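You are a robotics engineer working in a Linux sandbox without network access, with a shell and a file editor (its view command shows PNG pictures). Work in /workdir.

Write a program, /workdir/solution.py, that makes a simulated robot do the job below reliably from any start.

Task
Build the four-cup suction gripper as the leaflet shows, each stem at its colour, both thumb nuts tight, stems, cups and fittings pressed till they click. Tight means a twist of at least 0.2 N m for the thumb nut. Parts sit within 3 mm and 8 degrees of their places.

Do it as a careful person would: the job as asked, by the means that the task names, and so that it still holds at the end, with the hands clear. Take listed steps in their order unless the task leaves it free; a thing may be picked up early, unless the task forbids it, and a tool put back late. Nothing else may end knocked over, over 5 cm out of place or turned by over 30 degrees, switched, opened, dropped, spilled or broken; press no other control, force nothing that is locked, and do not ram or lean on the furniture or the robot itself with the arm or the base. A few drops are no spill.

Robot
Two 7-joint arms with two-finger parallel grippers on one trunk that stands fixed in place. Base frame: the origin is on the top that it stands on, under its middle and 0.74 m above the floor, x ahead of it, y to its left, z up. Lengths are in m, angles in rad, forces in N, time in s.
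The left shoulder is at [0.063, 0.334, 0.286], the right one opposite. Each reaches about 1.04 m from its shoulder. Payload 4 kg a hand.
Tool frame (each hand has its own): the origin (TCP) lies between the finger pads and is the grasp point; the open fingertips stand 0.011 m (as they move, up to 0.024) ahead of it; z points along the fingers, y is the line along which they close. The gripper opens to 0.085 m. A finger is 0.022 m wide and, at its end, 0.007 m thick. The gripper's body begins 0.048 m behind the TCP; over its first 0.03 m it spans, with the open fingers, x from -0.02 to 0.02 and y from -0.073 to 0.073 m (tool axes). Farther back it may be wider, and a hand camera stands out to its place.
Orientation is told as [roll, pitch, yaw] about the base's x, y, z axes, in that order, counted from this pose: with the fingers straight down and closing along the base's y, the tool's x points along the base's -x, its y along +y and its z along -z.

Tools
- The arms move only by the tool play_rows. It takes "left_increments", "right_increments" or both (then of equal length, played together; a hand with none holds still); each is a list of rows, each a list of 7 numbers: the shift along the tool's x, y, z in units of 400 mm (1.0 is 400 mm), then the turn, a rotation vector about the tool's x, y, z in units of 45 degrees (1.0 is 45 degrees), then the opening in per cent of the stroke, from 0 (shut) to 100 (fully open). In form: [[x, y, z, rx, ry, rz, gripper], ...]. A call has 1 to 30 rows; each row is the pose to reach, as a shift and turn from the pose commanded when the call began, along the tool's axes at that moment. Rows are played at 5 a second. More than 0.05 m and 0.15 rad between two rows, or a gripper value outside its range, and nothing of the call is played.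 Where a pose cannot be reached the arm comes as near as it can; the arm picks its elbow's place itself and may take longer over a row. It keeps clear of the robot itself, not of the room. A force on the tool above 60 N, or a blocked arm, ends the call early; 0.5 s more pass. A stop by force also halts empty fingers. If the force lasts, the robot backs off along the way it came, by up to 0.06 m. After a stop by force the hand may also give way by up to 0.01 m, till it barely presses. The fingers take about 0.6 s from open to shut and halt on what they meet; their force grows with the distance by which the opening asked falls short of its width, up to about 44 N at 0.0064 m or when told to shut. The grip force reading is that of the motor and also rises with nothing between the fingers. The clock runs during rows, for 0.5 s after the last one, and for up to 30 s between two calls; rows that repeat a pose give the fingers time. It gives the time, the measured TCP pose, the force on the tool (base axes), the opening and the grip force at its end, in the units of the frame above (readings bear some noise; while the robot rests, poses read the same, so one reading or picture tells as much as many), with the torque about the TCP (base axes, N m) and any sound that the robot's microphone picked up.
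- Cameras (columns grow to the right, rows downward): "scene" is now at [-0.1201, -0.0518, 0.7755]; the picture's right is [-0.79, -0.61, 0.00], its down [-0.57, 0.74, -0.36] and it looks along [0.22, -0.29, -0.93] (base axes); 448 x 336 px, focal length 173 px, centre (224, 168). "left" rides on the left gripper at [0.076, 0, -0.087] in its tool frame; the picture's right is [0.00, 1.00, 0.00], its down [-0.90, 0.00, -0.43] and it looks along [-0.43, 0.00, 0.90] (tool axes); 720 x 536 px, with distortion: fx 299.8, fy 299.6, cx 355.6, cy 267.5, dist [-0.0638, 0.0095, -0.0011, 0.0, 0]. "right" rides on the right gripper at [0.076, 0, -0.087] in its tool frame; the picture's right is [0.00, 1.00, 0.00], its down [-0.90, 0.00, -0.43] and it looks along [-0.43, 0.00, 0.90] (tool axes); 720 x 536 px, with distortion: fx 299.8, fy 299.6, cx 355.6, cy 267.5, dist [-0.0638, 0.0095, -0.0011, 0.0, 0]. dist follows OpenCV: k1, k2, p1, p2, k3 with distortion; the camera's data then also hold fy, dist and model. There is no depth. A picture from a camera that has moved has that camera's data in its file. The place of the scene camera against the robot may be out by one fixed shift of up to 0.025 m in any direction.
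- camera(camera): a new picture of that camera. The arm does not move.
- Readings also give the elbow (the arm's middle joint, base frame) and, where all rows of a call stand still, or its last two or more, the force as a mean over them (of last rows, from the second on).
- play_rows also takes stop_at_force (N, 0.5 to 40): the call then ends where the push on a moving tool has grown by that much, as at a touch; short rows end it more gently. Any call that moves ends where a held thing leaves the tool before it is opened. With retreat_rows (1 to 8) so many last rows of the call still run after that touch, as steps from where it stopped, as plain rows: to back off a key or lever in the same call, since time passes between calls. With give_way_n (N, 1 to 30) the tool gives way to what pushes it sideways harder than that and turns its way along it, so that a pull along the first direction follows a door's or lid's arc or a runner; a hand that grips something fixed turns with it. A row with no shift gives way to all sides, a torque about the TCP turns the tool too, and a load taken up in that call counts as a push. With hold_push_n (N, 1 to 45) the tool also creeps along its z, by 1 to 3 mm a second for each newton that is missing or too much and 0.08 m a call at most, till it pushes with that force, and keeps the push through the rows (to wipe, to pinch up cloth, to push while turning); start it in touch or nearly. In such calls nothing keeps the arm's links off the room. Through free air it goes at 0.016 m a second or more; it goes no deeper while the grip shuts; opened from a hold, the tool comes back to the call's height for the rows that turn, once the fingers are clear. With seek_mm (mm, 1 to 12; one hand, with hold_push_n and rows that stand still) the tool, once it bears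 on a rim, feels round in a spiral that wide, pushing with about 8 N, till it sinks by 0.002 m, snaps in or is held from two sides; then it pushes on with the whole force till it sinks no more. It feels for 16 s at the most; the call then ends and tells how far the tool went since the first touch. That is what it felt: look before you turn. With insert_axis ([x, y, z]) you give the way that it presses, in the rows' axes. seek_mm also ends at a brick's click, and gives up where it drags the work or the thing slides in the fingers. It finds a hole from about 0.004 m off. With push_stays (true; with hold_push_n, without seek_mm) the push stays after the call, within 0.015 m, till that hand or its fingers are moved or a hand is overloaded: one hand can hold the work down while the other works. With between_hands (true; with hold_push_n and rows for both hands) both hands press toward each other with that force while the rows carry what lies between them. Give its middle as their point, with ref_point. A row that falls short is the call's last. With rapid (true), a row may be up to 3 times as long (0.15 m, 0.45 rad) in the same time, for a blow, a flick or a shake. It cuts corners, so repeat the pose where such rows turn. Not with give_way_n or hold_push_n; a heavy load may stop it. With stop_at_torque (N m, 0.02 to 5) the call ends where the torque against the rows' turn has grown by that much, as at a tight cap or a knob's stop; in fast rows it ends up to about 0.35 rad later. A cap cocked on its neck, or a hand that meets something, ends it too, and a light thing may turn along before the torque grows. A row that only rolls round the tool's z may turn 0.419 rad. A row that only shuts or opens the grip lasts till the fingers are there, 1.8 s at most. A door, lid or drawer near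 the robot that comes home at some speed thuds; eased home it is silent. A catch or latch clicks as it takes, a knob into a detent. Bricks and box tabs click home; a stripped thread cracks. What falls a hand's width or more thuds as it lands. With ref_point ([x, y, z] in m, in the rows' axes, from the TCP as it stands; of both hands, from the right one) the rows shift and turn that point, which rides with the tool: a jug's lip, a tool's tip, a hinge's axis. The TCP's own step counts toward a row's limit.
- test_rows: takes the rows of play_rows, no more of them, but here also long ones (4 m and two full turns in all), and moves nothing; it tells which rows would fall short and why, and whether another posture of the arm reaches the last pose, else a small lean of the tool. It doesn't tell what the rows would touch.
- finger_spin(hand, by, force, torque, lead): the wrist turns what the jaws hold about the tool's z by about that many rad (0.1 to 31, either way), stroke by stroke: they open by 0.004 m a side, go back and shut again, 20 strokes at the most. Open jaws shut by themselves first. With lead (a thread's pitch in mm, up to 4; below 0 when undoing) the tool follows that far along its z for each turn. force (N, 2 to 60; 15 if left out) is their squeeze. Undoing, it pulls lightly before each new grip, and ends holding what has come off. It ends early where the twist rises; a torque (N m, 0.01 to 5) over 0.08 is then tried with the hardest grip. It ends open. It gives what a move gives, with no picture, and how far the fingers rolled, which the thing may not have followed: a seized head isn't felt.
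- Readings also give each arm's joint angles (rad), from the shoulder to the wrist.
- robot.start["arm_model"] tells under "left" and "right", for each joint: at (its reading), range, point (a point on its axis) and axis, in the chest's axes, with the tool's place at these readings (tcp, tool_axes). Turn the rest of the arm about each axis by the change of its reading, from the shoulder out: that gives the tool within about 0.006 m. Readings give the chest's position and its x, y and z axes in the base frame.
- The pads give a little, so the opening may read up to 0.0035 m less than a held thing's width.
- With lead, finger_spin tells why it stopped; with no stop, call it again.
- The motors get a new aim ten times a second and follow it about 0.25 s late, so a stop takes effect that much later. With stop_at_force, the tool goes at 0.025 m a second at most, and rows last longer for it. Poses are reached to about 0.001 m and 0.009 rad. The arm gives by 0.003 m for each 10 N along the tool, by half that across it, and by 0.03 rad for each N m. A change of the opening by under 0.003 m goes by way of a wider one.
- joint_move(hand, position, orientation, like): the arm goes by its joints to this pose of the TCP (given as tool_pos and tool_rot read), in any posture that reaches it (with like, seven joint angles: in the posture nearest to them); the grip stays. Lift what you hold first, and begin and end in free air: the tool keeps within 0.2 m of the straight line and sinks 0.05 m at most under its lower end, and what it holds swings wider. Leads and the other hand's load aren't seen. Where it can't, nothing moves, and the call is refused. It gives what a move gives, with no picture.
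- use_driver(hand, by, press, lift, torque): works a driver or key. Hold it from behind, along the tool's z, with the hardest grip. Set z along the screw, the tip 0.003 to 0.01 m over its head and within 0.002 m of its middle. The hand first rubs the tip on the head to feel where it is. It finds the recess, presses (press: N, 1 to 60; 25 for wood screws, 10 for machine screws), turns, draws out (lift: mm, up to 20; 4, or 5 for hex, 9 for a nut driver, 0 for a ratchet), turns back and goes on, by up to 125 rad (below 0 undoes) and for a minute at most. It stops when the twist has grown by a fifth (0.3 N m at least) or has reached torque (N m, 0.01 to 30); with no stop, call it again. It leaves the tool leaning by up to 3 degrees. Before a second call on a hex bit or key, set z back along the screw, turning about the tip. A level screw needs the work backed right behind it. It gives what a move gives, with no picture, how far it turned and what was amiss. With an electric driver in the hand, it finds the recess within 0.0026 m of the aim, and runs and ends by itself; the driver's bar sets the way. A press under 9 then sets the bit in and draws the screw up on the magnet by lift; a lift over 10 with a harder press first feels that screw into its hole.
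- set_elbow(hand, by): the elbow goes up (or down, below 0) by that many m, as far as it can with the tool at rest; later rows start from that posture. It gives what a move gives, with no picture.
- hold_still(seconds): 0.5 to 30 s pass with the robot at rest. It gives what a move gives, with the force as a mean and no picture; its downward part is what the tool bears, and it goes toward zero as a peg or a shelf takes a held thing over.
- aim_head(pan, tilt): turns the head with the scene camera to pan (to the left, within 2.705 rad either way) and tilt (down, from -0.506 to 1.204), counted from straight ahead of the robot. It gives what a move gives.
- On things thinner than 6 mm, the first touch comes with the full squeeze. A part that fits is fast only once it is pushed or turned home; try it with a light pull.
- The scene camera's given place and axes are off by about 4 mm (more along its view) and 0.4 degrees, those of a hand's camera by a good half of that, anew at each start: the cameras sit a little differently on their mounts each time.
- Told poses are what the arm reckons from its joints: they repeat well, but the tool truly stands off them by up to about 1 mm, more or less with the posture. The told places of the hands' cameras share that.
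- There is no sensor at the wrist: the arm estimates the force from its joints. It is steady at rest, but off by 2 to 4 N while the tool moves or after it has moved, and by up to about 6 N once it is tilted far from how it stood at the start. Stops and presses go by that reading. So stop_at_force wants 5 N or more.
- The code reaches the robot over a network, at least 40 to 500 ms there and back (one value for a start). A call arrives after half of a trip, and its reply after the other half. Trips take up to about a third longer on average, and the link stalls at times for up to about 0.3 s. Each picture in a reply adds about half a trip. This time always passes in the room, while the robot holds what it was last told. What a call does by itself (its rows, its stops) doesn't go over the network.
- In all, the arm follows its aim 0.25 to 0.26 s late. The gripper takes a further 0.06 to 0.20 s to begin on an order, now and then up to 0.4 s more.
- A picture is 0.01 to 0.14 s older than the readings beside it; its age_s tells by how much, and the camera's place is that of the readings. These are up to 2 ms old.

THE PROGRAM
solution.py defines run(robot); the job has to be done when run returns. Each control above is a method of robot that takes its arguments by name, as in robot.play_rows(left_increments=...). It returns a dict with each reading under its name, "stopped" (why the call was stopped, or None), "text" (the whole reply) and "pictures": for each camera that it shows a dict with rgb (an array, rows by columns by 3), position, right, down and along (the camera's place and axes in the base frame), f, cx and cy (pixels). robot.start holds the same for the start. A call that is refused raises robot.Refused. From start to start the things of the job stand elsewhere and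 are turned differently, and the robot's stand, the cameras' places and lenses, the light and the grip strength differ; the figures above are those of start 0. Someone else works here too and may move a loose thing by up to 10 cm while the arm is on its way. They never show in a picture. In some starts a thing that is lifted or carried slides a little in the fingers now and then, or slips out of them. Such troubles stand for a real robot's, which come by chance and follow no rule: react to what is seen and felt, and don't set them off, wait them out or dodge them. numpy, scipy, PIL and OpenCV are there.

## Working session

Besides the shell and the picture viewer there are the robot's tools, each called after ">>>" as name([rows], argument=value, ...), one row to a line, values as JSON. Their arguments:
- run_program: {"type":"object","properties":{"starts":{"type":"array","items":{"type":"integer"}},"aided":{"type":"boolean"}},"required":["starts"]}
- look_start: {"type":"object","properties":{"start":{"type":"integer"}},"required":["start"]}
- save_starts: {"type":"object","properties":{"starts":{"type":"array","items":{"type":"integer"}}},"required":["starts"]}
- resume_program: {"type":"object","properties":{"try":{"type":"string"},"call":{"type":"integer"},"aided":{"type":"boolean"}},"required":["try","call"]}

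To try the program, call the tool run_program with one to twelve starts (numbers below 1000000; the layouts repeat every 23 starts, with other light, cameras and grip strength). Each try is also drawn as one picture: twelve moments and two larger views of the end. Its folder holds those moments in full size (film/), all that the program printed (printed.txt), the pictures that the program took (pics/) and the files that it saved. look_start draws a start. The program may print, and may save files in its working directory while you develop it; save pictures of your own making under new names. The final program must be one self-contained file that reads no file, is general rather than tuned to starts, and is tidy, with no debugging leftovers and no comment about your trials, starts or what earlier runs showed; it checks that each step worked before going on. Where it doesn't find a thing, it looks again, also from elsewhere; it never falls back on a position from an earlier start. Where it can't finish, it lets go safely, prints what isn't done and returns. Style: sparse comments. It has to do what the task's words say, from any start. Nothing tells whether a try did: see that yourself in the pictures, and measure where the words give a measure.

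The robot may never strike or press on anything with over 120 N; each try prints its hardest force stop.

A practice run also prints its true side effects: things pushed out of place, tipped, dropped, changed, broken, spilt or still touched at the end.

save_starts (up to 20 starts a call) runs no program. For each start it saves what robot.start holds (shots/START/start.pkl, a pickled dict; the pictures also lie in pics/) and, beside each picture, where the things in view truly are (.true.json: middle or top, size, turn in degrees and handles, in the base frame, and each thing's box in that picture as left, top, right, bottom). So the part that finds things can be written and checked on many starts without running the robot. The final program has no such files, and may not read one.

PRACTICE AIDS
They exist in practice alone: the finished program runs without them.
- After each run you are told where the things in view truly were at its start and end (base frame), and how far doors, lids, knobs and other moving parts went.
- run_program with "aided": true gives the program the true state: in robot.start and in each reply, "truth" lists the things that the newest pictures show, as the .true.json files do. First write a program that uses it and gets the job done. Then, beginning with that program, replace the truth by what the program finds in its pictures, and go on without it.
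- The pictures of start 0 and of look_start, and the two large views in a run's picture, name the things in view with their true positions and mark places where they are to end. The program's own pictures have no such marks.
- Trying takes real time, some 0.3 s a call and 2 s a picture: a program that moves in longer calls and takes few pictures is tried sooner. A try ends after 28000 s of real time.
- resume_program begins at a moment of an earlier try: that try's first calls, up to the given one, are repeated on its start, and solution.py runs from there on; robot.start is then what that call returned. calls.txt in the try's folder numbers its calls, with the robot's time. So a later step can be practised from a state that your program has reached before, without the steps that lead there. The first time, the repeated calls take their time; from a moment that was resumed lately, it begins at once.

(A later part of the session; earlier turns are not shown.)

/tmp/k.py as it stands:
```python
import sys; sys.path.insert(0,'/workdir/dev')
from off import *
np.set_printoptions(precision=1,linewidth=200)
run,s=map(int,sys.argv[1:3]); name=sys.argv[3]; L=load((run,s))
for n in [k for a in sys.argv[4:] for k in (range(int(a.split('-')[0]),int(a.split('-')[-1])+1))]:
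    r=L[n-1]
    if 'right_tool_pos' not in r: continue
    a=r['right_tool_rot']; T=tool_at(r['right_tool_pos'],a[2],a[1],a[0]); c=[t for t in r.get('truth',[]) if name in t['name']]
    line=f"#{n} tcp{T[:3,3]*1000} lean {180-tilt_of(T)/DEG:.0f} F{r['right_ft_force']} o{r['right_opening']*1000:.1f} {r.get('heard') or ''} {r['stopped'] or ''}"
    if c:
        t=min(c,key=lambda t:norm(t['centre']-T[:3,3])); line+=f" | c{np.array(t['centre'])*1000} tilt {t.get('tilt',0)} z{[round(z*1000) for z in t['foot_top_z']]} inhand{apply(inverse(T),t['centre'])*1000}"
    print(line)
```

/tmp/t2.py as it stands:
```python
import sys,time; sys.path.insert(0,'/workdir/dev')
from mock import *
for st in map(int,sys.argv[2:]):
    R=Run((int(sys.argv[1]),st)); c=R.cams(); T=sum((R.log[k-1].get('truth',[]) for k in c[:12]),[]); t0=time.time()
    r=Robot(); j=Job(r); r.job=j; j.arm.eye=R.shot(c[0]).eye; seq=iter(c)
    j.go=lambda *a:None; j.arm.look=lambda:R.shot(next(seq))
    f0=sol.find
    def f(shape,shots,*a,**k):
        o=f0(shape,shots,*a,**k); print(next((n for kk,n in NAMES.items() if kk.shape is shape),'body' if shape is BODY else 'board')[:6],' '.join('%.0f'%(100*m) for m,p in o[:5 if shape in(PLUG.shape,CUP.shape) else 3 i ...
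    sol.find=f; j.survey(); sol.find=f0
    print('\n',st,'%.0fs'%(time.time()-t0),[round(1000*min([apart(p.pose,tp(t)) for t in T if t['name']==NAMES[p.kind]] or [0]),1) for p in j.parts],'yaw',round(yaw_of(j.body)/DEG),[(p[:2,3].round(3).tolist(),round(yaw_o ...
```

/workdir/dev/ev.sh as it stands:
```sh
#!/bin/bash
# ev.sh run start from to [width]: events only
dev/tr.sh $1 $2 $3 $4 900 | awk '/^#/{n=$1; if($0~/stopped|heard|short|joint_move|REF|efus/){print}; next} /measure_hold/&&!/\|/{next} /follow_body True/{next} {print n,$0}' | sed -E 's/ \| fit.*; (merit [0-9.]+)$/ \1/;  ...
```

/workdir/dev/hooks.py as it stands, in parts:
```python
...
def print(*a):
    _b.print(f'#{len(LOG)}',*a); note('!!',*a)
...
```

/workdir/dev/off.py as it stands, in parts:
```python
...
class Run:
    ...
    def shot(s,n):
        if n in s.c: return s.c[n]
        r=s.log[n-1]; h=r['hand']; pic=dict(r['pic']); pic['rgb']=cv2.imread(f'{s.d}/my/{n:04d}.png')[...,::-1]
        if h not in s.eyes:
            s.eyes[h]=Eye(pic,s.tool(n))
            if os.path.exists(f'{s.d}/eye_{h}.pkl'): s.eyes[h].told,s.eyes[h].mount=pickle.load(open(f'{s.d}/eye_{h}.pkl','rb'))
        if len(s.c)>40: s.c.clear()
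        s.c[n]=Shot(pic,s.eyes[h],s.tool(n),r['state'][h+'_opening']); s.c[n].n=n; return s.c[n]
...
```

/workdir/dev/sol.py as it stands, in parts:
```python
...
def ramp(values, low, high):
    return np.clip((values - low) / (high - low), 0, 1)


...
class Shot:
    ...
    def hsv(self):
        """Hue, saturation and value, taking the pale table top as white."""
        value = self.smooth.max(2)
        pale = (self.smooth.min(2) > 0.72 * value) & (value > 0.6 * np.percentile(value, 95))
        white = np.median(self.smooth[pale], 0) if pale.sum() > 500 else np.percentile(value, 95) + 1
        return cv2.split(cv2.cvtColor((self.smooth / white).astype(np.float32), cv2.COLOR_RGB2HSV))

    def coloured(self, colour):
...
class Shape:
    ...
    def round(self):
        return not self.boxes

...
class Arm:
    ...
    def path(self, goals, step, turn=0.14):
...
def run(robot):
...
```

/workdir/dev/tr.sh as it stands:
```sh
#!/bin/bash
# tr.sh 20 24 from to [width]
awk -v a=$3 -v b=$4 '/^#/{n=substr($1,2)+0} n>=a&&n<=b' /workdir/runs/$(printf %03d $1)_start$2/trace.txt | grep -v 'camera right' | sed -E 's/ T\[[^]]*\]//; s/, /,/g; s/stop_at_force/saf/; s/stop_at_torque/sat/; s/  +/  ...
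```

```bash
cd /workdir && python3 -c "
import cv2,numpy as np
a=[cv2.imread(f'runs/025_start56/my/{n:04d}.png') for n in (40,63)]
cv2.imwrite('/tmp/m56.png',np.hstack(a))"; grep "find filter" runs/025_start56/trace.txt | head -1; cat src/b_shot.py src/f_find.py
```

```text
   find filter plug 2s [(0.63, [290, -545, 8], 0), (0.59, [290, -695, 8], 0), (0.56, [247, -515, 8], 0), (0.36, [247, -725, 8], 0), (0.23, [254, -439, 8], 0)]

# ---------------------------------------------------------------- pictures

# hue and its leeway in degrees, least saturation
COLOURS = {"red": (0, 9, 0.45), "orange": (16, 10, 0.45), "brass": (45, 16, 0.28), "yellow": (48, 9, 0.55),
           "green": (139, 13, 0.4), "teal": (164, 11, 0.42), "blue": (222, 9, 0.55), "purple": (270, 22, 0.28),
           "slate": (208, 12, 0.25), "vivid": (0, 180, 0.45)}
# most saturation, and the brightness that does not and that does count
GREYS = {"white": (0.18, (0.8, 1.1)), "pale": (0.21, (0.3, 0.5)), "dark": (0.3, (0.65, 0.5))}
FAINT_EDGE, CLEAR_EDGE = 0.02, 0.07


class Shot:
    """A hand camera's picture together with the tool pose that it was taken from."""

    def __init__(self, picture, eye, tool, opening):
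        self.eye, self.tool, self.opening = eye, tool, opening
        self.rgb = np.asarray(picture["rgb"])[..., :3].astype(np.float32)
        self.focal = np.array([picture["f"], picture.get("fy", picture["f"])])
        self.centre = np.array([picture["cx"], picture["cy"]]) - 0.5
        self.dist = np.array(picture.get("dist", np.zeros(5)), float)
        self.size = np.array(self.rgb.shape[1::-1])
        self.smooth = cv2.GaussianBlur(self.rgb, (0, 0), 0.8)
        level = 25 + cv2.GaussianBlur(self.rgb.mean(2), (0, 0), 12)[..., None]
        self.slope = [cv2.Sobel(self.smooth, -1, dx, 1 - dx, scale=1 / 8) / level for dx in (1, 0)]
        self.free = self.beside_fingers()

    def beside_fingers(self):
        free = np.ones(self.rgb.shape[:2], np.float32)
        half, tip = self.opening / 2, finger_reach(self.opening)
        pad = [(x, half + y, tip + z) for x in (-0.012, 0.012)
               for y, z in ((-0.0005, 0.001), (0.009, 0.001), (0.015, -0.015), (0.016, -0.04), (0, -0.04))]
        link = [(x, half + y, tip + z) for x in (-0.014, 0.016)
                for y, z in ((0.003, -0.040), (0.031, -0.044), (0.08, -0.065), (0.0, -0.07))]
        for corners, side in itertools.product((pad, link), (1, -1)):
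            pixels = self.project(np.array(corners) * (1, side, 1), self.eye.mount)
            cv2.fillConvexPoly(free, cv2.convexHull(pixels.round().astype(np.int32)), 0)
        palm = int(self.project((0.0, 0.0, -0.045), self.eye.mount)[1])
        free[:4] = free[palm:] = free[:, :4] = free[:, -4:] = 0
        return free

    @cached_property
    def hsv(self):
        """Hue, saturation and value, taking the pale table top as white."""
        value = self.smooth.max(2)
        pale = (self.smooth.min(2) > 0.72 * value) & (value > 0.6 * np.percentile(value, 95))
        white = np.median(self.smooth[pale], 0) if pale.sum() > 500 else np.percentile(value, 95) + 1
        return cv2.split(cv2.cvtColor((self.smooth / white).astype(np.float32), cv2.COLOR_RGB2HSV))

    def coloured(self, colour):
        hue, saturation, value = self.hsv
        if colour in GREYS:
            most, brightness = GREYS[colour]
            return ramp(saturation, most + 0.05, most - 0.05) * ramp(value, *brightness)
        middle, leeway, least = COLOURS[colour]
        return (ramp(abs((hue - middle + 180) % 360 - 180), leeway + 4, leeway - 2)
                * ramp(saturation, least - 0.08, least + 0.04) * ramp(value, 0.1, 0.2))

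    def edge_field(self, blur):
        """Thinned edges as vectors of twice their angle, spread by blur pixels."""
        x, y = self.slope
        xx, yy, xy = (x * x).sum(2), (y * y).sum(2), (x * y).sum(2)
        strength = np.sqrt(xx + yy)
        crisp = (strength > 0.8 * cv2.dilate(strength, None)) & (strength > 1.15 * cv2.GaussianBlur(strength, (0, 0), 2))
        weight = ramp(strength, FAINT_EDGE, CLEAR_EDGE) * crisp * self.free
        vectors = np.dstack([xx - yy, 2 * xy]) * (weight / (xx + yy + 1e-9))[..., None]
        return cv2.GaussianBlur(vectors, (0, 0), blur) * 1.3 * blur

    @property
    def camera(self):
        return self.tool @ self.eye.mount

    def project(self, points, camera=None):
        local = apply(inverse(self.camera if camera is None else camera), points)
        depth = np.maximum(local[..., 2], 1e-3)
        x, y = local[..., 0] / depth, local[..., 1] / depth
        k1, k2, p1, p2, k3 = self.dist
        r2 = np.minimum(x * x + y * y, 4.0)
        radial = 1 + r2 * (k1 + r2 * (k2 + r2 * k3))
        u = x * radial + 2 * p1 * x * y + p2 * (r2 + 2 * x * x)
        v = y * radial + p1 * (r2 + 2 * y * y) + 2 * p2 * x * y
        return np.stack([u, v], -1) * self.focal + self.centre

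    def rays(self, pixels):
        seen = (np.asarray(pixels, float).reshape(-1, 1, 2) - self.centre) / self.focal
        plane = cv2.undistortPointsIter(seen, np.eye(3), self.dist, None, None, (1, 20, 0))[:, 0]
        return np.c_[plane, np.ones(len(plane))] @ self.camera[:3, :3].T

    def on_level(self, pixels, z):
        rays, origin = self.rays(pixels), self.camera[:3, 3]
        return origin + rays * ((z - origin[2]) / np.minimum(rays[:, 2:], -1e-3))


class Eye:
    """Where a hand camera sits on its tool: as told, and as calibrated."""

    def __init__(self, picture, tool):
        self.told = inverse(tool) @ camera_pose(picture)
        self.mount = self.told.copy()


def finger_reach(opening):
    """How far the fingertips stand ahead of the TCP."""
    return np.sqrt(0.0572 ** 2 - (opening / 2 - 0.0053) ** 2) - 0.033


def camera_pose(picture):
    pose = frame(picture["position"])
    axes = np.column_stack([picture[key] for key in ("right", "down", "along")])
    pose[:3, :3] = Rotation.from_matrix(axes).as_matrix()
    return pose


def sample(image, pixels):
    """Bilinear lookup; zero outside the image."""
    grid = np.clip(pixels, -9, 9999).astype(np.float32).reshape(-1, 2)
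    padded = np.r_[grid, np.zeros((-len(grid) % 512 or 512, 2), np.float32)].reshape(-1, 512, 2)
    values = cv2.remap(image, padded, None, cv2.INTER_LINEAR)
    return values.reshape((-1,) + image.shape[2:])[:len(grid)].reshape(pixels.shape[:-1] + image.shape[2:])



# ---------------------------------------------------------------- finding things

STANDING = np.array([3 * MM, 3 * MM, 0, 0, 0, 0.03])
LOOSE = np.array([3 * MM, 3 * MM, 3 * MM, 0.15, 0.15, 0.15])


class Evidence:
    """Scores many poses of one shape at once by the colours and edges in some pictures.

    The ground is a height for a thing that stands upright, or the relief that a loose thing lies on.
    """

    def __init__(self, shape, shots, others=(), ground=0.0):
        self.shape, self.shots, self.ground, self.loose = shape, shots, ground, not np.isscalar(ground)
        self.masks = [{colour: shot.coloured(colour) for colour in shape.aspects[1]} for shot in shots]
        self.free = [shot.free.copy() for shot in shots]
        for (shot, free), (other, pose) in itertools.product(zip(shots, self.free), others):
            pixels = shot.project(apply(pose, other.skin[other.round | (other.colours == "vivid")][::3]))
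            if len(pixels) and abs(pixels).max() < 2000:
                cv2.fillConvexPoly(free, cv2.convexHull(pixels.round().astype(np.int32)), 0)
        self.blur(1.2)

    def blur(self, pixels):
        self.fields = [shot.edge_field(pixels) for shot in self.shots]

    def facing(self, poses, shot):
        """The poses' axes, those of a round shape turned to face the camera, and the aspect that each shows."""
        axes = poses[:, :3, :3].transpose(0, 2, 1)
        if not self.shape.round:
            return axes, np.zeros(len(poses), int)
        towards = unit(shot.camera[:3, 3] - poses[:, :3, 3] - self.shape.middle @ axes)
        side = unit(np.cross(axes[:, 2], towards))
        elevation = np.arcsin((axes[:, 2] * towards).sum(1).clip(-1, 1))
        aspect = abs(elevation[:, None] - ELEVATIONS).argmin(1)
        return np.stack([np.cross(side, axes[:, 2]), side, axes[:, 2]], 1), aspect

    def shares(self, poses):
        """The share of edges and the share of colour that agree, for each pose."""
        edges, patches = self.shape.aspects
        total = sum(patch[:, :, 3].clip(0).sum(1) for patch in patches.values()) + 1e-9
        agree, seen = np.zeros((2, 2, len(poses)))
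        for shot, free, field_, masks in zip(self.shots, self.free, self.fields, self.masks):
            axes, aspect = self.facing(poses, shot)
            points = edges[aspect, :, :3] @ axes + poses[:, None, :3, 3]
            pixels = shot.project(points)
            x, y = np.moveaxis(unit(shot.project(points + MM * edges[aspect, :, 3:] @ axes) - pixels), -1, 0)
            vectors, weight = sample(field_, pixels), sample(free, pixels) / edges.shape[1]
            agree[0] += (weight * np.clip(vectors[..., 0] * (y * y - x * x) - vectors[..., 1] * 2 * x * y, 0, 1)).sum(1)
            seen[0] += weight.sum(1)
            for colour, patch in patches.items():
                pixels = shot.project(patch[aspect, :, :3] @ axes + poses[:, None, :3, 3])
                weight = sample(free, pixels) * patch[aspect, :, 3] / total[aspect, None]
                agree[1] += (weight * sample(masks[colour], pixels)).sum(1)
                seen[1] += weight.clip(0).sum(1)
        return agree.clip(0) / np.maximum(seen + 0.2, 0.6 * len(self.shots))

    def resting(self, poses):
        """1 where a pose rests on the ground, down to 0 where it floats, is sunk in or lies off the table."""
        if not self.loose:
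            return np.ones(len(poses))
        points = self.shape.hull @ poses[:, :3, :3].transpose(0, 2, 1) + poses[:, None, :3, 3]
        floating = (points[..., 2] - self.ground.heights(points, 3)).min(1)
        sunk = np.percentile(self.ground.heights(points) - points[..., 2], 80, axis=1)
        aslant = ramp(abs(poses[:, 2, 2]) * np.hypot(*poses[:, :2, 2].T), 0.15, 0.45)
        return (ramp(floating, 12 * MM, 3 * MM) * ramp(sunk, 8 * MM, 0) * (1 - 0.2 * aslant)
                * (abs(poses[:, 0, 3] - 0.22) < 0.22))

    def score(self, poses):
        edges, colour = self.shares(poses)
        return (edges + 0.2) * (colour + 0.1) * self.resting(poses)

    def guesses(self, count):
        """Random poses that put a point of the shape on a pixel of its colour, near an edge."""
        poses = [np.zeros((0, 4, 4))]
        for shot, free, field_, masks in zip(self.shots, self.free, self.fields, self.masks):
            colour = min(masks, key=lambda name: masks[name].sum() / np.sum(self.shape.colours == name))
            busy = cv2.dilate(np.linalg.norm(field_, axis=2), np.ones((11, 11))) > 0.25
            pixels = np.argwhere(masks[colour] * free * busy > 0.5)[:, ::-1]
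            if len(pixels):
                pixels = pixels[abs(shot.on_level(pixels, 0.02)[:, 0] - 0.22) < 0.26]
            if not len(pixels):
                continue
            angles = np.c_[RANDOM.uniform(-np.pi, np.pi, count), np.zeros((count, 2))]
            if self.loose and self.shape.round:
                angles[:, 1] = np.where(RANDOM.random(count) < 0.6, RANDOM.choice((0, 1, 1, 1, 2), count) * np.pi / 2,
                                        RANDOM.uniform(0, np.pi, count))
            elif self.loose:
                angles[:, 1:] = RANDOM.normal(0, (0.1, 0.25), (count, 2))
            guess = np.tile(np.eye(4), (count, 1, 1))
            guess[:, :3, :3] = Rotation.from_euler("ZYX", angles).as_matrix()
            anchor = np.einsum("nij,nj->ni", guess[:, :3, :3], some(self.shape.skin[self.shape.colours == colour], count))
            foot = self.ground
            if self.loose:
                foot = (RANDOM.choice((0, 0, BOARD_TOP, BOARD_TOP, RACK_TOP, BODY_TOP, PLATE_TOP), (count, 1)) * MM
                        - (guess[:, 2, :3] @ self.shape.hull.T).min(1, keepdims=True))
            guess[:, :3, 3] = shot.on_level(some(pixels, count), foot + anchor[:, 2:]) - anchor
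            poses.append(guess[self.resting(guess) > 0.5])
        return np.concatenate(poses)

    def jittered(self, poses, size, freedom):
        steps = RANDOM.normal(0, size, (len(poses), 6)) * RANDOM.uniform(0.2, 1, (len(poses), 1)) * (freedom > 0)
        moved = poses.copy()
        moved[:, :3, :3] = Rotation.from_rotvec(1.5 * steps[:, 3:] / self.shape.radius).as_matrix() @ poses[:, :3, :3]
        moved[:, :3, 3] += steps[:, :3] + (poses - moved)[:, :3, :3] @ self.shape.middle
        return moved

    def best(self, poses, scores, count):
        """The best poses, only one of any that are nearly the same."""
        order = np.argsort(-scores)[:30 * count]
        ends = np.c_[poses[order, :3, 3], poses[order, :3] @ (0.1 * (not self.shape.round), 0, 0.03, 1)]
        near = np.linalg.norm
        chosen = []
        for k in range(len(order)):
            if len(chosen) < count and (not chosen or near(ends[chosen] - ends[k], axis=1).min() > 9 * MM):
                chosen.append(k)
        return poses[order[chosen]], scores[order[chosen]]

    def search(self, centre, radius):
        """Likely poses within the radius of the centre."""
        self.blur(4)
        poses = self.guesses(20000 if self.loose else 2500 if self.shape.round else 12000)
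        poses = poses[np.linalg.norm(poses[:, :2, 3] - centre[:2], axis=1) < radius]
        if not len(poses):
            return []
        scores = np.concatenate([self.score(batch) for batch in np.array_split(poses, len(poses) // 2000 + 1)])
        for blur, count, size in ((4, 120, 5 * MM), (2.2, 40, 2.5 * MM), (1.2, 16, 1.2 * MM)):
            self.blur(blur)
            poses, _ = self.best(poses, scores, count)
            for _ in range(10 if self.loose else 6):
                trials = self.jittered(np.repeat(poses, 12, 0), size, LOOSE if self.loose else STANDING)
                trials[::12] = poses
                scores = self.score(trials).reshape(-1, 12)
                poses, scores = trials[12 * np.arange(len(poses)) + scores.argmax(1)], scores.max(1)
        return list(self.best(poses, scores, 8)[0])


def turned_over(pose, shape):
    """The pose of a round shape end for end, with its thickest stretch in the same place."""
    radius = np.hypot(*shape.skin[:, :2].T)
    thick = shape.skin[radius > 0.75 * radius.max(), 2]
    return pose @ frame(UP * (thick.min() + thick.max()), (np.pi, 0, 0))


def refine(shape, pose, shots, spread, others=(), reaches=(5, 3, 2, 1.5)):
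    """The pose laid on the pictures' edges, and the share of its edges that agree."""
    free = np.eye(6)[spread > 0]

    def moved(values):
        return nudged(pose, shape.middle, values @ free)

    near = [(other, at) for other, at in others if apart(at, pose) < shape.radius + other.radius + 0.04]
    values, share = fit(lambda v: [Sight(shot, shape, moved(v), near) for shot in shots], spread[spread > 0], reaches)
    return moved(values), share


def merit_of(shape, pose, shots, others=(), evidence=None):
    """How plainly the pictures show the shape at this pose, from 0 to 1."""
    evidence = evidence or Evidence(shape, shots, others)
    _, edges = refine(shape, pose, shots, STANDING / 100, others, (1.5,))
    coarse, colour = evidence.shares(pose[None])[:, 0]
    return (edges + coarse) / 2 * min(1, colour + 0.3) * evidence.resting(pose[None])[0]


def edge_support(shape, pose, shots):
    """How many of the shape's edge points the pictures bear out, less a share of all that they should."""
    sights = [Sight(shot, shape, pose) for shot in shots]
    _, distance, weight = map(np.concatenate, zip(*(sight.edges(sight.visible(), 2.5) for sight in sights)))
    return (weight * np.exp(-(distance / 0.9) ** 2) - 0.35).sum()


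def find(shape, shots, centre, radius, ground, others=()):
    """Distinct (merit, pose) of a shape in the pictures, best first."""
    evidence = Evidence(shape, shots, others, ground)

    def refined(guess):
        return refine(shape, guess, shots, LOOSE if evidence.loose else STANDING, others, (3, 2, 1.5))[0]

    poses = map(refined, evidence.search(np.asarray(centre), radius))
    found = sorted(((merit_of(shape, pose, shots, others, evidence), pose) for pose in poses), key=lambda entry: -entry[0])
    if found and evidence.loose and shape.round:
        merit, pose = found[0]
        found[0] = merit, max(refined(pose), refined(turned_over(pose, shape)), key=lambda way: edge_support(shape, way, shots))
    middles = [apply(pose, shape.middle) for _, pose in found]
    return [entry for k, entry in enumerate(found) if all(norm(middles[k] - m) > 12 * MM for m in middles[:k])][ WARN:0@0.008] global loadsave.cpp:275 findDecoder imread_('runs/025_start56/my/0040.png'): can't open/read file: check file path/integrity
[ WARN:0@0.008] global loadsave.cpp:275 findDecoder imread_('runs/025_start56/my/0063.png'): can't open/read file: check file path/integrity
Traceback (most recent call last):
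  File "<string>", line 4, in <module>
    cv2.imwrite('/tmp/m56.png',np.hstack(a))
    ~~~~~~~~~~~^^^^^^^^^^^^^^^^^^^^^^^^^^^^^
cv2.error: OpenCV(4.12.0) :-1: error: (-5:Bad argument) in function 'imwrite'
> Overload resolution failed:
>  - img data type = object is not supported
>  - Expected Ptr<cv::UMat> for argument 'img'
```

```bash
cd /workdir && ls runs/025_start56/my | head -30 | tr '\n' ' '; ls runs/025_start56/my | wc -l; python3 -c "
import cv2,numpy as np
a=[cv2.imread(f'runs/025_start56/my/{n:04d}.png') for n in (41,64)]
cv2.imwrite('/tmp/m56.png',np.hstack(a))"; /usr/bin/time -v python3 /tmp/t2.py 25 61 2>&1 | grep -v "^\s" ; python3 - <<'EOF'
import subprocess,resource
subprocess.run(['python3','/tmp/t2.py','25','61'])
print(resource.getrusage(resource.RUSAGE_CHILDREN).ru_maxrss/1e3,'MB')
EOF
df -h /workdir | tail -1; du -sh runs
```

```text
0003.png 0005.png 0007.png 0009.png 0011.png 0013.png 0015.png 0017.png 0019.png 0021.png 0023.png 0025.png 0028.png 0035.png 0037.png 0039.png 0041.png 0044.png 0046.png 0048.png 0050.png 0052.png 0054.png 0056.png 0058.png 0060.png 0062.png 0064.png 0066.png 0068.png 286
bash: line 168: /usr/bin/time: No such file or directory
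gasket 81 59|gasket 81 47|gasket 80 55|port p 76 49|gasket 83 51|port p 79 48|thumb  78 73 9|filter 72 65 65 61 35|board 38 29|body 57 35|board 57 44|bellow 69 66 65 63|red cu 59|yellow 53 25|green  57 7|blue c 51|vacuum 67 9|hose c 57|brass  64|board 70 50|
 61 52s [0.3, 0.1, 0.4, 0.5, 0.5, 0.6, 0.3, 0.1, 0, 0, 0, 0, 0.3, 1.1, 0.4, 1.4, 0.6, 0.6, 0.5] yaw 87 [([0.196, -0.616], 89), ([0.206, -0.004], 93)]
480.764 MB
/dev/vda        252G  5.2G   76G   7% /
3.8G	runs
```

View /tmp/m56.png

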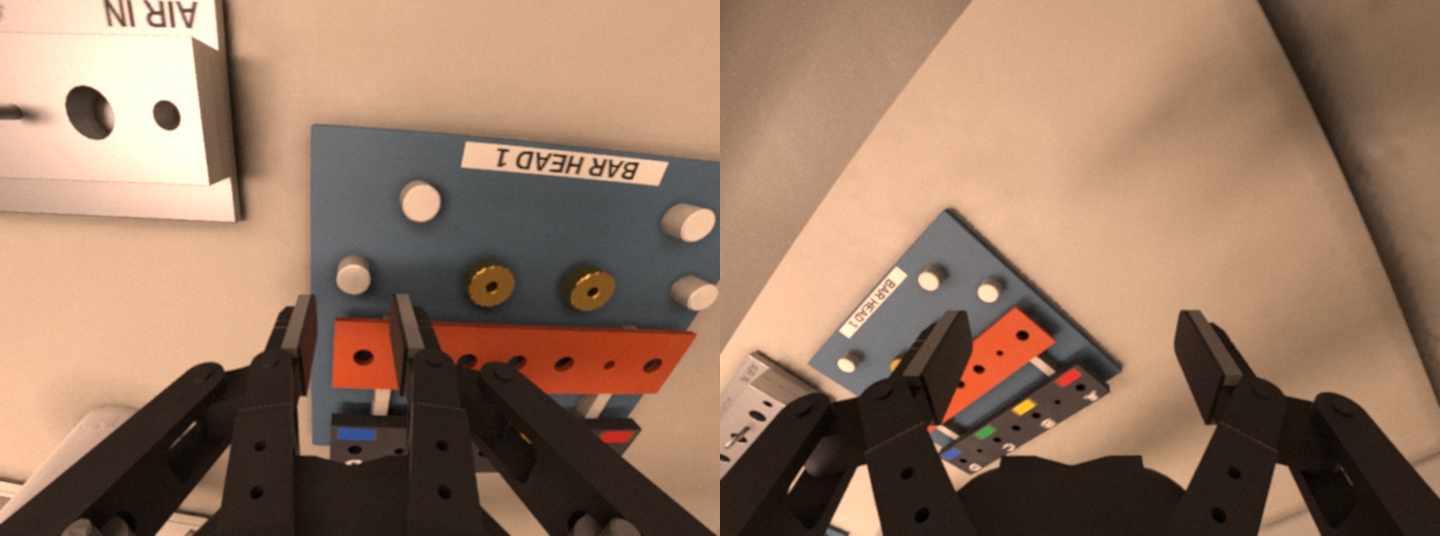

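```bash
cd /workdir && dev/ev.sh 25 58 44 92 180; python3 /tmp/k.py 25 58 plug 45 46 48 55 56 60 71 73| cut -c1-200; python3 -c "
import cv2,numpy as np,os
fs=sorted(os.listdir('runs/025_start58/my')); print(fs[16:30])
a=[cv2.imread(f'runs/025_start58/my/{n}') for n in (fs[18],fs[21])]
cv2.imwrite('/tmp/m58.png',np.hstack(a))"
```

```text
#46 165.9 r p[293.6,-320.7,94.5] r[0.005,-0.005,-2.407] F[-0.6,-0.1,1.5] o0.0 g18.3 {stopped: row 11: the held thing left the tool}
#46  !! filter plug: it slipped out of the fingers; trying again
#53  pocket_filled -96 False | 
#53  pocket_filled -32 True | 
#55  pocket_filled -32 False | 
#55  !! filter plug: it is not in its pocket; trying again
#62  pocket_filled -96 False | 
#62  pocket_filled -32 False | 
#62  pocket_filled 32 False | 
#62  pocket_filled 96 False | 
#62  spot 
#62  find filter plug 3s [(0.4,[344,-196,30],98),(0.33,[356,-184,22],170),(0.33,[353,-278,10],8),(0.33,[354,-214,23],176),(0.3,[322,-271,45],161)]
#68  pocket_filled -96 False | 
#68  pocket_filled -32 False | 
#68  pocket_filled 32 True | 
#70  pocket_filled 32 False | 
#70  !! filter plug: it is not in its pocket; trying again
#77  pocket_filled -96 False | 
#77  pocket_filled -32 False | 
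#77  pocket_filled 32 False | 
#77  pocket_filled 96 True | 
#77  !! filter plug: there is no room for the fingers; trying again
#83  pocket_filled -96 False | 
#83  pocket_filled -32 False | 
#83  pocket_filled 32 False | 
#83  pocket_filled 96 False | 
#83  spot 
#83  find filter plug 3s [(0.41,[358,-181,30],84),(0.4,[135,-67,25],92),(0.37,[131,-6,26],82)]
#89  pocket_filled -96 False | 
#89  pocket_filled -32 False | 
#89  pocket_filled 32 True | 
#89  !! filter plug: there is no room for the fingers; trying again
#45 tcp[ 247.4 -515.    58.5] lean 0 F[-1.9, -0.1, 2.2] o18.1   | c[ 248. -515.   36.] tilt 1 z[29, 43] inhand[ 0.6  0.2 22.5]
#46 tcp[ 293.6 -320.7   94.5] lean 0 F[-0.6, -0.1, 1.5] o0.0  stopped in row 11 (right hand): the held thing left the tool; the commanded pose is now the measured one | c[ 278. -424.   16.] tilt 0 z[9
#48 tcp[ 293.9 -321.   125.3] lean 0 F[0.5, -0.3, 0.9] o8.1   | c[ 278. -424.   16.] tilt 0 z[9, 23] inhand[-80.3  65.3 110. ]
#55 tcp[ 318.2 -334.7  118.7] lean 0 F[-1.4, 0.1, 1.8] o85.1   | c[ 278. -424.   16.] tilt 0 z[9, 23] inhand[-40.3  88.8 103.1]
#60 tcp[ 317.8 -334.6  159.5] lean 0 F[0.5, 1.0, 0.7] o85.1   | c[ 278. -424.   16.] tilt 0 z[9, 23] inhand[-39.2  89.1 143.8]
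#73 tcp[ 318.2 -271.   159.8] lean 0 F[-0.6, 0.6, 1.0] o85.1   | c[ 278. -424.   16.] tilt 0 z[9, 23] inhand[101.3 122.  143.4]
['0041.png', '0050.png', '0052.png', '0054.png', '0056.png', '0059.png', '0061.png', '0063.png', '0065.png', '0067.png', '0069.png', '0071.png', '0074.png', '0076.png']
```

View /tmp/m58.png

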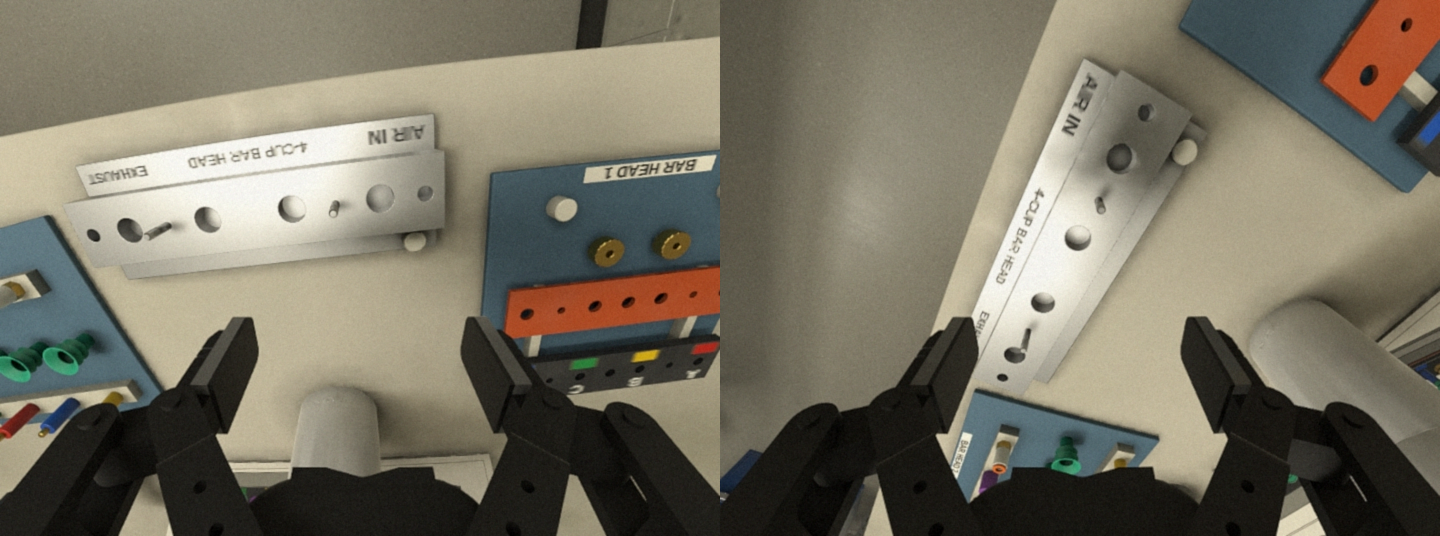

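```bash
cd /workdir
cat dev/bench.py; cat dev/off.py; cat > /tmp/w.py <<'EOF'
import sys; sys.path.insert(0,'/workdir/dev')
from off import *
import time
def blobs(shot):
    value=cv2.morphologyEx(shot.hsv[2],cv2.MORPH_OPEN,cv2.getStructuringElement(cv2.MORPH_ELLIPSE,(7,7)))
    back=[]
    for a in np.arange(12)*np.pi/12:
        d=np.round(32*np.array([np.cos(a),np.sin(a)])).astype(int)
        k=cv2.line(np.zeros((65,65),np.uint8),32-d,32+d,1); k=k|k[::-1,::-1]
        back.append(cv2.morphologyEx(value,cv2.MORPH_OPEN,k))
    return ramp(value/(np.max(back,0)+.02),1.02,1.1)*shot.coloured('pale')
out=[]
for r,s,n in ((25,56,41),(25,56,66),(25,58,52),(25,58,59)):
    sh=Run((r,s)).shot(n); t=time.time(); b=blobs(sh); print(time.time()-t)
    im=sh.rgb[...,::-1].copy()*.7; im[...,2]=np.maximum(im[...,2],255*b); im[...,:2]*=(1-b)[...,None]; out.append(im[:420])
cv2.imwrite('/tmp/m.png',np.vstack([np.hstack(out[:2]),np.hstack(out[2:])]))
EOF
python3 /tmp/w.py
```

```text
# finder benchmark on recorded searches: bench.py [filter] 
import sys,time,os; os.environ['OMP_NUM_THREADS']=os.environ['OPENBLAS_NUM_THREADS']='1'; sys.path.insert(0,'/workdir/dev')
from off import *
from multiprocessing import Pool
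cv2.setNumThreads(1)
def cases():
    if os.path.exists('/tmp/cases.pkl'): return pickle.load(open('/tmp/cases.pkl','rb'))
    out=[]
    for d in sorted(glob.glob('/workdir/runs/*')):
        r=int(d.split('/')[-1][:3]); s=int(d.split('start')[1])
        if r<20 or not os.path.exists(d+'/world.pkl'): continue
        R=Run((r,s)); seen={}
        for w in worlds(R):
            if not w['n'] or R.log[w['n']-1]['name']!='camera' or w['load'] is not None or not any(not p[2] for p in w['parts']): continue
            name=[p[0] for p in w['parts'] if not p[2]][0]; ns=[n for n in R.cams() if n<=w['n']][-3:]
            known=[apply(p[1],KINDS[name].shape.middle) for p in w['parts'] if p[2] and p[0]==name]
            T=[t for n in ns for t in R.log[n-1].get('truth',[]) if t['name']==name.replace(' stem',' cup stem') and all(norm(t['centre']-k)>.008 for k in known)]
            if not any('truth' in R.log[n-1] for n in ns): continue
            t=T[0] if T else None; far=norm((t['centre']-R.tool(ns[1])[:3,3])[:2]) if t else 9
            key=(name,tuple(np.round(t['centre'],2)) if t else None,far<.13); seen[key]=seen.get(key,0)+1
            if seen[key]>1 or (name=='green stem' and len(seen)>9): continue
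            out.append((r,s,name,ns,t,far,w,[R.log[n-1] for n in ns]))
    pickle.dump(out,open('/tmp/cases.pkl','wb')); return out
def shots_of(c):
    r,s,name,ns,t,far,w,recs=c; R=Run.__new__(Run); R.d=rundir((r,s)); R.eyes={}; R.c={}; R.log={n-1:x for n,x in zip(ns,recs)}
    return [R.shot(n) for n in ns]
def one(c):
    r,s,name,ns,t,far,w,recs=c; shots=shots_of(c); j=bench(w); part=[p for p in j.parts if not p.known][0]; sh=part.kind.shape; t0=time.process_time()
    f=find(sh,shots,shots[1].tool[:2,3],.3,j.relief(part),j.things(part)); dt=time.process_time()-t0
    hit=[(m,p) for m,p in f if t and norm(apply(p,sh.middle)-t['centre'])<.02]; false=max([m for m,p in f if not t or norm(apply(p,sh.middle)-t['centre'])>=.02],default=0)
    line=f"{r}/{s}#{ns[-1]} {name.split()[-1][:4]} far{min(far,.99)*100:.0f} false{false:.2f}"; ok=None
    if t:
        line+=f" t{t.get('tilt',0)}"; ok=False
        if hit:
            m,p=hit[0]; e=norm(apply(p,sh.middle)-t['centre'])*1000; a=abs(tilt_of(p)/DEG-t.get('tilt',0)); a=min(a,180-a) if part.kind is PLUG else a
            ok=bool(e<2.6 and a<12); line+=f" m{m:.2f} e{e:.0f} a{a:.0f}"
        line+='' if ok else ' BAD' if far<.13 else ' bad'
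    return line,ok,far,dt
if __name__=='__main__':
    C=[c for c in cases() if len(sys.argv)<2 or any(a in f'{c[0]}/{c[1]} {c[2]}' for a in sys.argv[1:])]
    with Pool(2) as p: res=p.map(one,C,1)
    for k in range(0,len(res),3): print(' | '.join(x[0].ljust(54) for x in res[k:k+3]))
    print('near',sum(x[1] is True for x in res if x[2]<.13),'/',sum(x[2]<.13 for x in res),'far',sum(x[1] is True for x in res if x[2]>=.13),'/',sum(x[1] is not None for x in res if x[2]>=.13),'t',np.mean([x[3] for x in res]))
import sys, pickle, glob, os
sys.path.insert(0,'/workdir/dev')
from sol import *
np.set_printoptions(precision=4, suppress=True, linewidth=170)
def rundir(n): return glob.glob(f'/workdir/runs/{n[0]:03d}_start{n[1]}' if isinstance(n,tuple) else f'/workdir/runs/{int(n):03d}_*')[0]
def load(n):
    d=rundir(n); out=[]
    with open(d+'/log.pkl','rb') as f:
        while True:
            try: out.append(pickle.load(f))
            except EOFError: break
    return out
class Run:
    def __init__(s,n): s.d=rundir(n); s.log=load(n); s.eyes={}; s.c={}
    def tool(s,n):
        r=s.log[n-1]; h=r['hand']; st=r.get('state',r); a=st[h+'_tool_rot']
        return tool_at(st[h+'_tool_pos'],a[2],a[1],a[0])
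    def shot(s,n):
        if n in s.c: return s.c[n]
        r=s.log[n-1]; h=r['hand']; pic=dict(r['pic']); pic['rgb']=cv2.imread(f'{s.d}/my/{n:04d}.png')[...,::-1]
        if h not in s.eyes:
            s.eyes[h]=Eye(pic,s.tool(n))
            if os.path.exists(f'{s.d}/eye_{h}.pkl'): s.eyes[h].told,s.eyes[h].mount=pickle.load(open(f'{s.d}/eye_{h}.pkl','rb'))
        if len(s.c)>40: s.c.clear()
        s.c[n]=Shot(pic,s.eyes[h],s.tool(n),r['state'][h+'_opening']); s.c[n].n=n; return s.c[n]
    def cams(s,h='right'): return [r['n'] for r in s.log if r['name']=='camera' and r['hand']==h]
def draw(sights,zoom=3,box=None,pad=12,mask=False,size=None,label=None):
    sh=sights[0].shot if not isinstance(sights,Shot) else sights
    if isinstance(sights,Shot): sights=[]
    px=[s.pixels[s.visible()] for s in sights]
    if box is None:
        a=np.concatenate(px) if px else np.zeros((0,2))
        box=(0,0,720,536) if len(a)==0 else (max(0,int(a[:,0].min())-pad),max(0,int(a[:,1].min())-pad),min(720,int(a[:,0].max())+pad),min(536,int(a[:,1].max())+pad))
    if size: zoom=min(size[0]/(box[2]-box[0]),size[1]/(box[3]-box[1]))
    im=sh.rgb.copy()
    if mask: im[...,2]+=60*(1-sh.free)
    im=cv2.resize(np.clip(im[box[1]:box[3],box[0]:box[2]],0,255).astype(np.uint8),None,fx=zoom,fy=zoom,interpolation=cv2.INTER_CUBIC)
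    for p in px:
        for u,v in p: cv2.circle(im,(int(((u-box[0]+.5)*zoom-.5)*8),int(((v-box[1]+.5)*zoom-.5)*8)),8,(255,0,255),-1,cv2.LINE_AA,3)
    cv2.putText(im,label or str(getattr(sh,'n','')),(2,12),0,0.45,(255,255,0),1)
    return im
def mont(ims,cols,out='/tmp/m.png'):
    h=max(i.shape[0] for i in ims); w=max(i.shape[1] for i in ims)
    W=np.zeros((h*((len(ims)+cols-1)//cols),w*cols,3),np.uint8)
    for k,i in enumerate(ims): W[k//cols*h:k//cols*h+i.shape[0],k%cols*w:k%cols*w+i.shape[1]]=i
    cv2.imwrite(out,W[...,::-1])
class FShape(Shape):
    def ring(self, radius, z, x=0.0):
        angle = np.linspace(0, 2 * np.pi, 30, endpoint=False); cos, sin = np.cos(angle), np.sin(angle)
        return self.edge(np.c_[x + radius * cos, radius * sin, z + 0 * cos], np.c_[-sin, cos, 0 * cos])
    def turned(self, profile, x=0.0):
        profile = np.array(profile, float); self.profiles.append((x * MM, profile * MM))
        for a, b in zip(profile, profile[1:]):
            if a[1]!=b[1]: self.cones += [(x * MM, *((a + (b - a) * (k + 0.5) / 5) * MM), (b[0] - a[0]) / (b[1] - a[1])) for k in range(5)]
        return self
def ortho(q,P,z,hx,hy,s=3,grid=True):
    u,v=np.meshgrid(np.arange(-hx,hx,1/s),np.arange(-hy,hy,1/s))
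    pts=apply(P,np.stack([u,v,z+0*u],-1)*MM); px=q.project(pts).astype(np.float32)
    im=cv2.remap(q.rgb,px,None,cv2.INTER_LINEAR).astype(np.uint8)
    for x in range(-hx,hx,10):
        for y in range(-hy,hy,10):
            if grid: cv2.circle(im,((x+hx)*s,(y+hy)*s),2 if x%50==0 and y%50==0 else 1,(255,0,255) if x%50==0 or y%50==0 else (0,0,0),-1)
    return im
def tp(t): return flat(t['centre'][0], t['centre'][1], t['foot_top_z'][0], t['yaw'] * DEG)
KINDS={k.name:k for k in (PLUG,GASKET,PLATE,NUT,CUP,*FITTINGS)}
def worlds(R):
    out=[]
    with open(R.d+'/world.pkl','rb') as f:
        while True:
            try: out.append(pickle.load(f))
            except EOFError: return out
def bench(w):
    st=pickle.load(open('/workdir/shots/8/start.pkl','rb')); j=Job(type('R',(),{'start':st})); j.body=w['body']; j.boards=list(zip((SHEET_BOARD,RACK_BOARD),w['boards']))
    j.parts=[Part(KINDS[n],p,known=k,standing=s,port=u,mounted=m) for n,p,k,s,u,m in w['parts']]
    j.load=None if w['load'] is None else j.parts[w['load']]; j.hold=w['hold'] and Hold(*w['hold']); return j
def truths(R,ns,name):
    return [np.array(t['centre']) for n in ns for t in R.log[n-1].get('truth',[]) if t['name']==name.replace(' stem',' cup stem')]
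0.08706331253051758
0.08274507522583008
0.09331870079040527
0.09430050849914551[ WARN:0@0.947] global loadsave.cpp:1063 imwrite_ Unsupported depth image for selected encoder is fallbacked to CV_8U.
```

View /tmp/m.png

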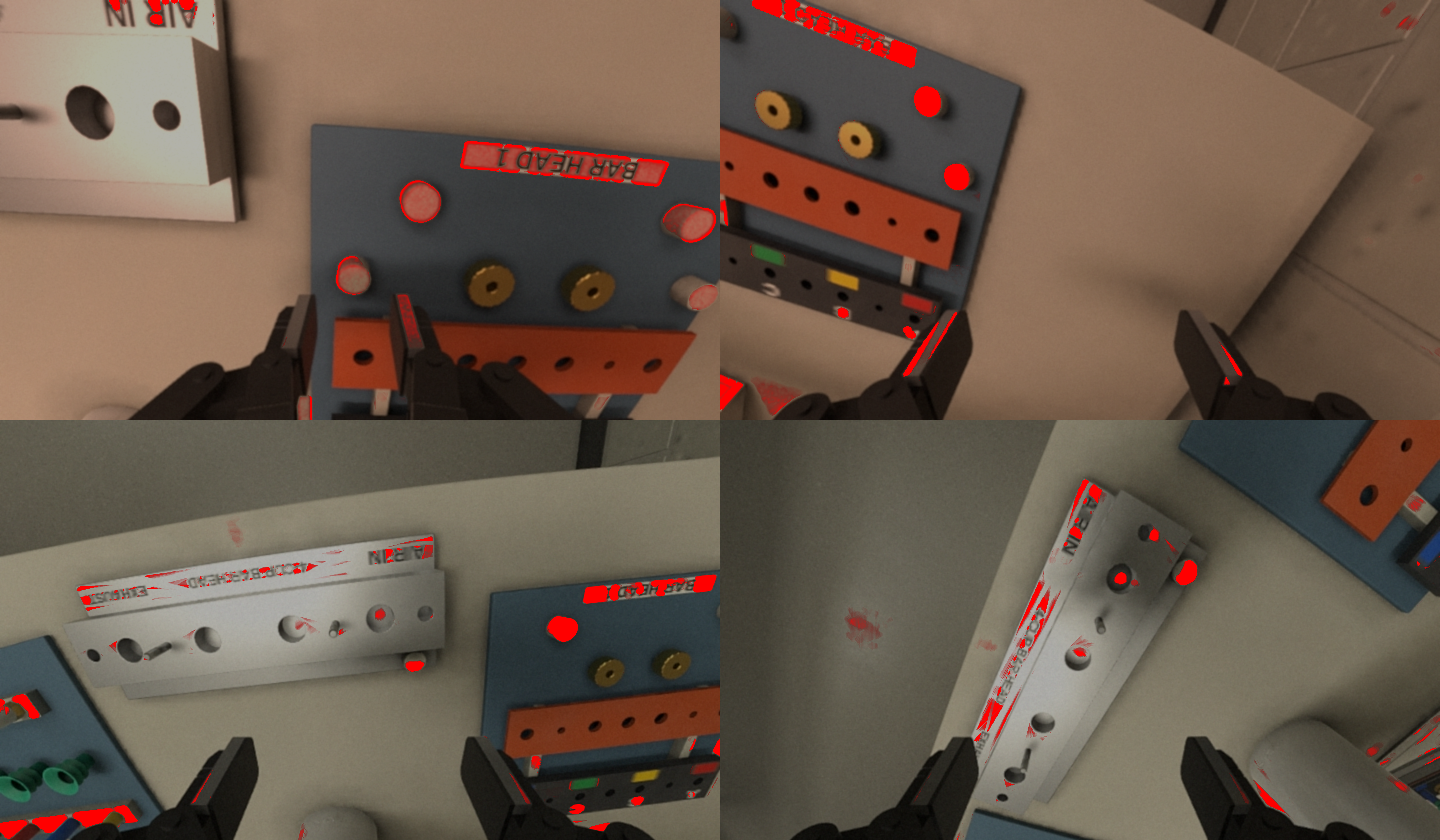

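```bash
cd /workdir && cat > /tmp/w2.py <<'EOF'
import sys; sys.path.insert(0,'/workdir/dev')
from off import *
def white(sm,tint):
    sm=sm/tint; value=sm.max(2); pale=(sm.min(2)>.72*value)&(value>.6*np.percentile(value,95)); w=np.median(sm[pale],0)*tint; return w/w.mean()
for d in sorted(glob.glob('runs/02[235]_*')):
    fs=sorted(glob.glob(d+'/my/*.png'))[:40:2]; p0=sorted(glob.glob(d+'/pics/*right.png'))[0]
    rgb=cv2.imread(p0)[...,::-1].reshape(-1,3).astype(float); t=np.median(rgb[rgb.sum(1)>np.percentile(rgb.sum(1),70)],0); t/=t.mean()
    ims=[cv2.GaussianBlur(cv2.imread(f)[::2,::2,::-1].astype(np.float32),(0,0),.6) for f in fs]
    a=np.array([white(i,np.ones(3)) for i in ims]); b=np.array([white(i,t) for i in ims]); rb=lambda w:w[...,0]/w[...,2]
    print(d[-2:],os.path.basename(p0)[:3],'tint %.2f old %.2f %.2f %.2f new %.2f %.2f %.2f'%(rb(t),*np.percentile(rb(a),(0,50,100)),*np.percentile(rb(b),(0,50,100))),end=' | ' if int(d[-2:])%2 else '\n')
EOF
python3 /tmp/w2.py
```

```text
29 000 tint 1.02 old 1.01 1.04 1.06 new 1.01 1.04 1.06 | 30 000 tint 1.12 old 1.04 1.11 1.13 new 1.04 1.11 1.13
31 000 tint 1.13 old 1.03 1.13 1.16 new 1.03 1.13 1.17 | 32 000 tint 1.10 old 1.08 1.10 1.12 new 1.07 1.10 1.13
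33 000 tint 1.18 old 1.13 1.16 1.20 new 1.13 1.16 1.20 | 34 000 tint 0.99 old 0.99 1.01 1.04 new 0.99 1.01 1.04
35 000 tint 1.06 old 1.04 1.07 1.10 new 1.04 1.07 1.10 | 36 000 tint 1.19 old 1.11 1.16 1.19 new 1.12 1.16 1.20
37 000 tint 1.06 old 1.02 1.05 1.10 new 1.02 1.05 1.10 | 38 000 tint 1.11 old 1.05 1.10 1.13 new 1.05 1.11 1.13
39 000 tint 1.06 old 1.03 1.05 1.13 new 1.03 1.05 1.13 | 40 000 tint 1.20 old 1.15 1.20 1.23 new 1.18 1.20 1.24
41 000 tint 1.14 old 1.06 1.12 1.13 new 1.06 1.12 1.14 | 42 000 tint 1.27 old 1.14 1.26 1.28 new 1.13 1.26 1.30
43 000 tint 1.08 old 1.07 1.09 1.13 new 1.07 1.09 1.13 | 44 000 tint 1.05 old 1.03 1.06 1.10 new 1.03 1.06 1.10
45 000 tint 1.07 old 1.07 1.10 1.13 new 1.07 1.10 1.13 | 46 000 tint 1.06 old 1.04 1.07 1.09 new 1.04 1.07 1.09
47 000 tint 1.11 old 1.06 1.09 1.11 new 1.06 1.10 1.11 | 48 000 tint 1.05 old 1.01 1.04 1.12 new 1.01 1.04 1.12
49 000 tint 1.25 old 1.18 1.23 1.25 new 1.18 1.23 1.26 | 50 000 tint 1.18 old 1.10 1.18 1.22 new 1.14 1.18 1.23
51 000 tint 1.28 old 1.21 1.25 1.28 new 1.20 1.25 1.29 | 52 000 tint 1.11 old 1.07 1.10 1.13 new 1.07 1.10 1.13
53 000 tint 1.09 old 1.06 1.08 1.11 new 1.06 1.08 1.11 | 54 000 tint 1.06 old 1.00 1.04 1.06 new 1.00 1.04 1.06
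55 000 tint 1.01 old 0.99 1.02 1.13 new 0.99 1.02 1.13 | 56 000 tint 1.59 old 1.20 1.31 1.36 new 1.26 1.57 1.63
57 000 tint 1.04 old 1.02 1.04 1.09 new 1.02 1.04 1.09 | 58 000 tint 1.23 old 1.17 1.24 1.25 new 1.18 1.23 1.28
59 000 tint 1.16 old 1.11 1.15 1.17 new 1.11 1.15 1.18 | 60 000 tint 1.09 old 1.03 1.08 1.10 new 1.03 1.09 1.10
61 000 tint 1.19 old 1.13 1.16 1.18 new 1.15 1.16 1.20 | 62 000 tint 1.01 old 1.02 1.04 1.09 new 1.02 1.04 1.09
63 000 tint 1.24 old 1.17 1.25 1.27 new 1.17 1.25 1.28 | 64 000 tint 1.31 old 1.10 1.29 1.31 new 1.11 1.29 1.32
```

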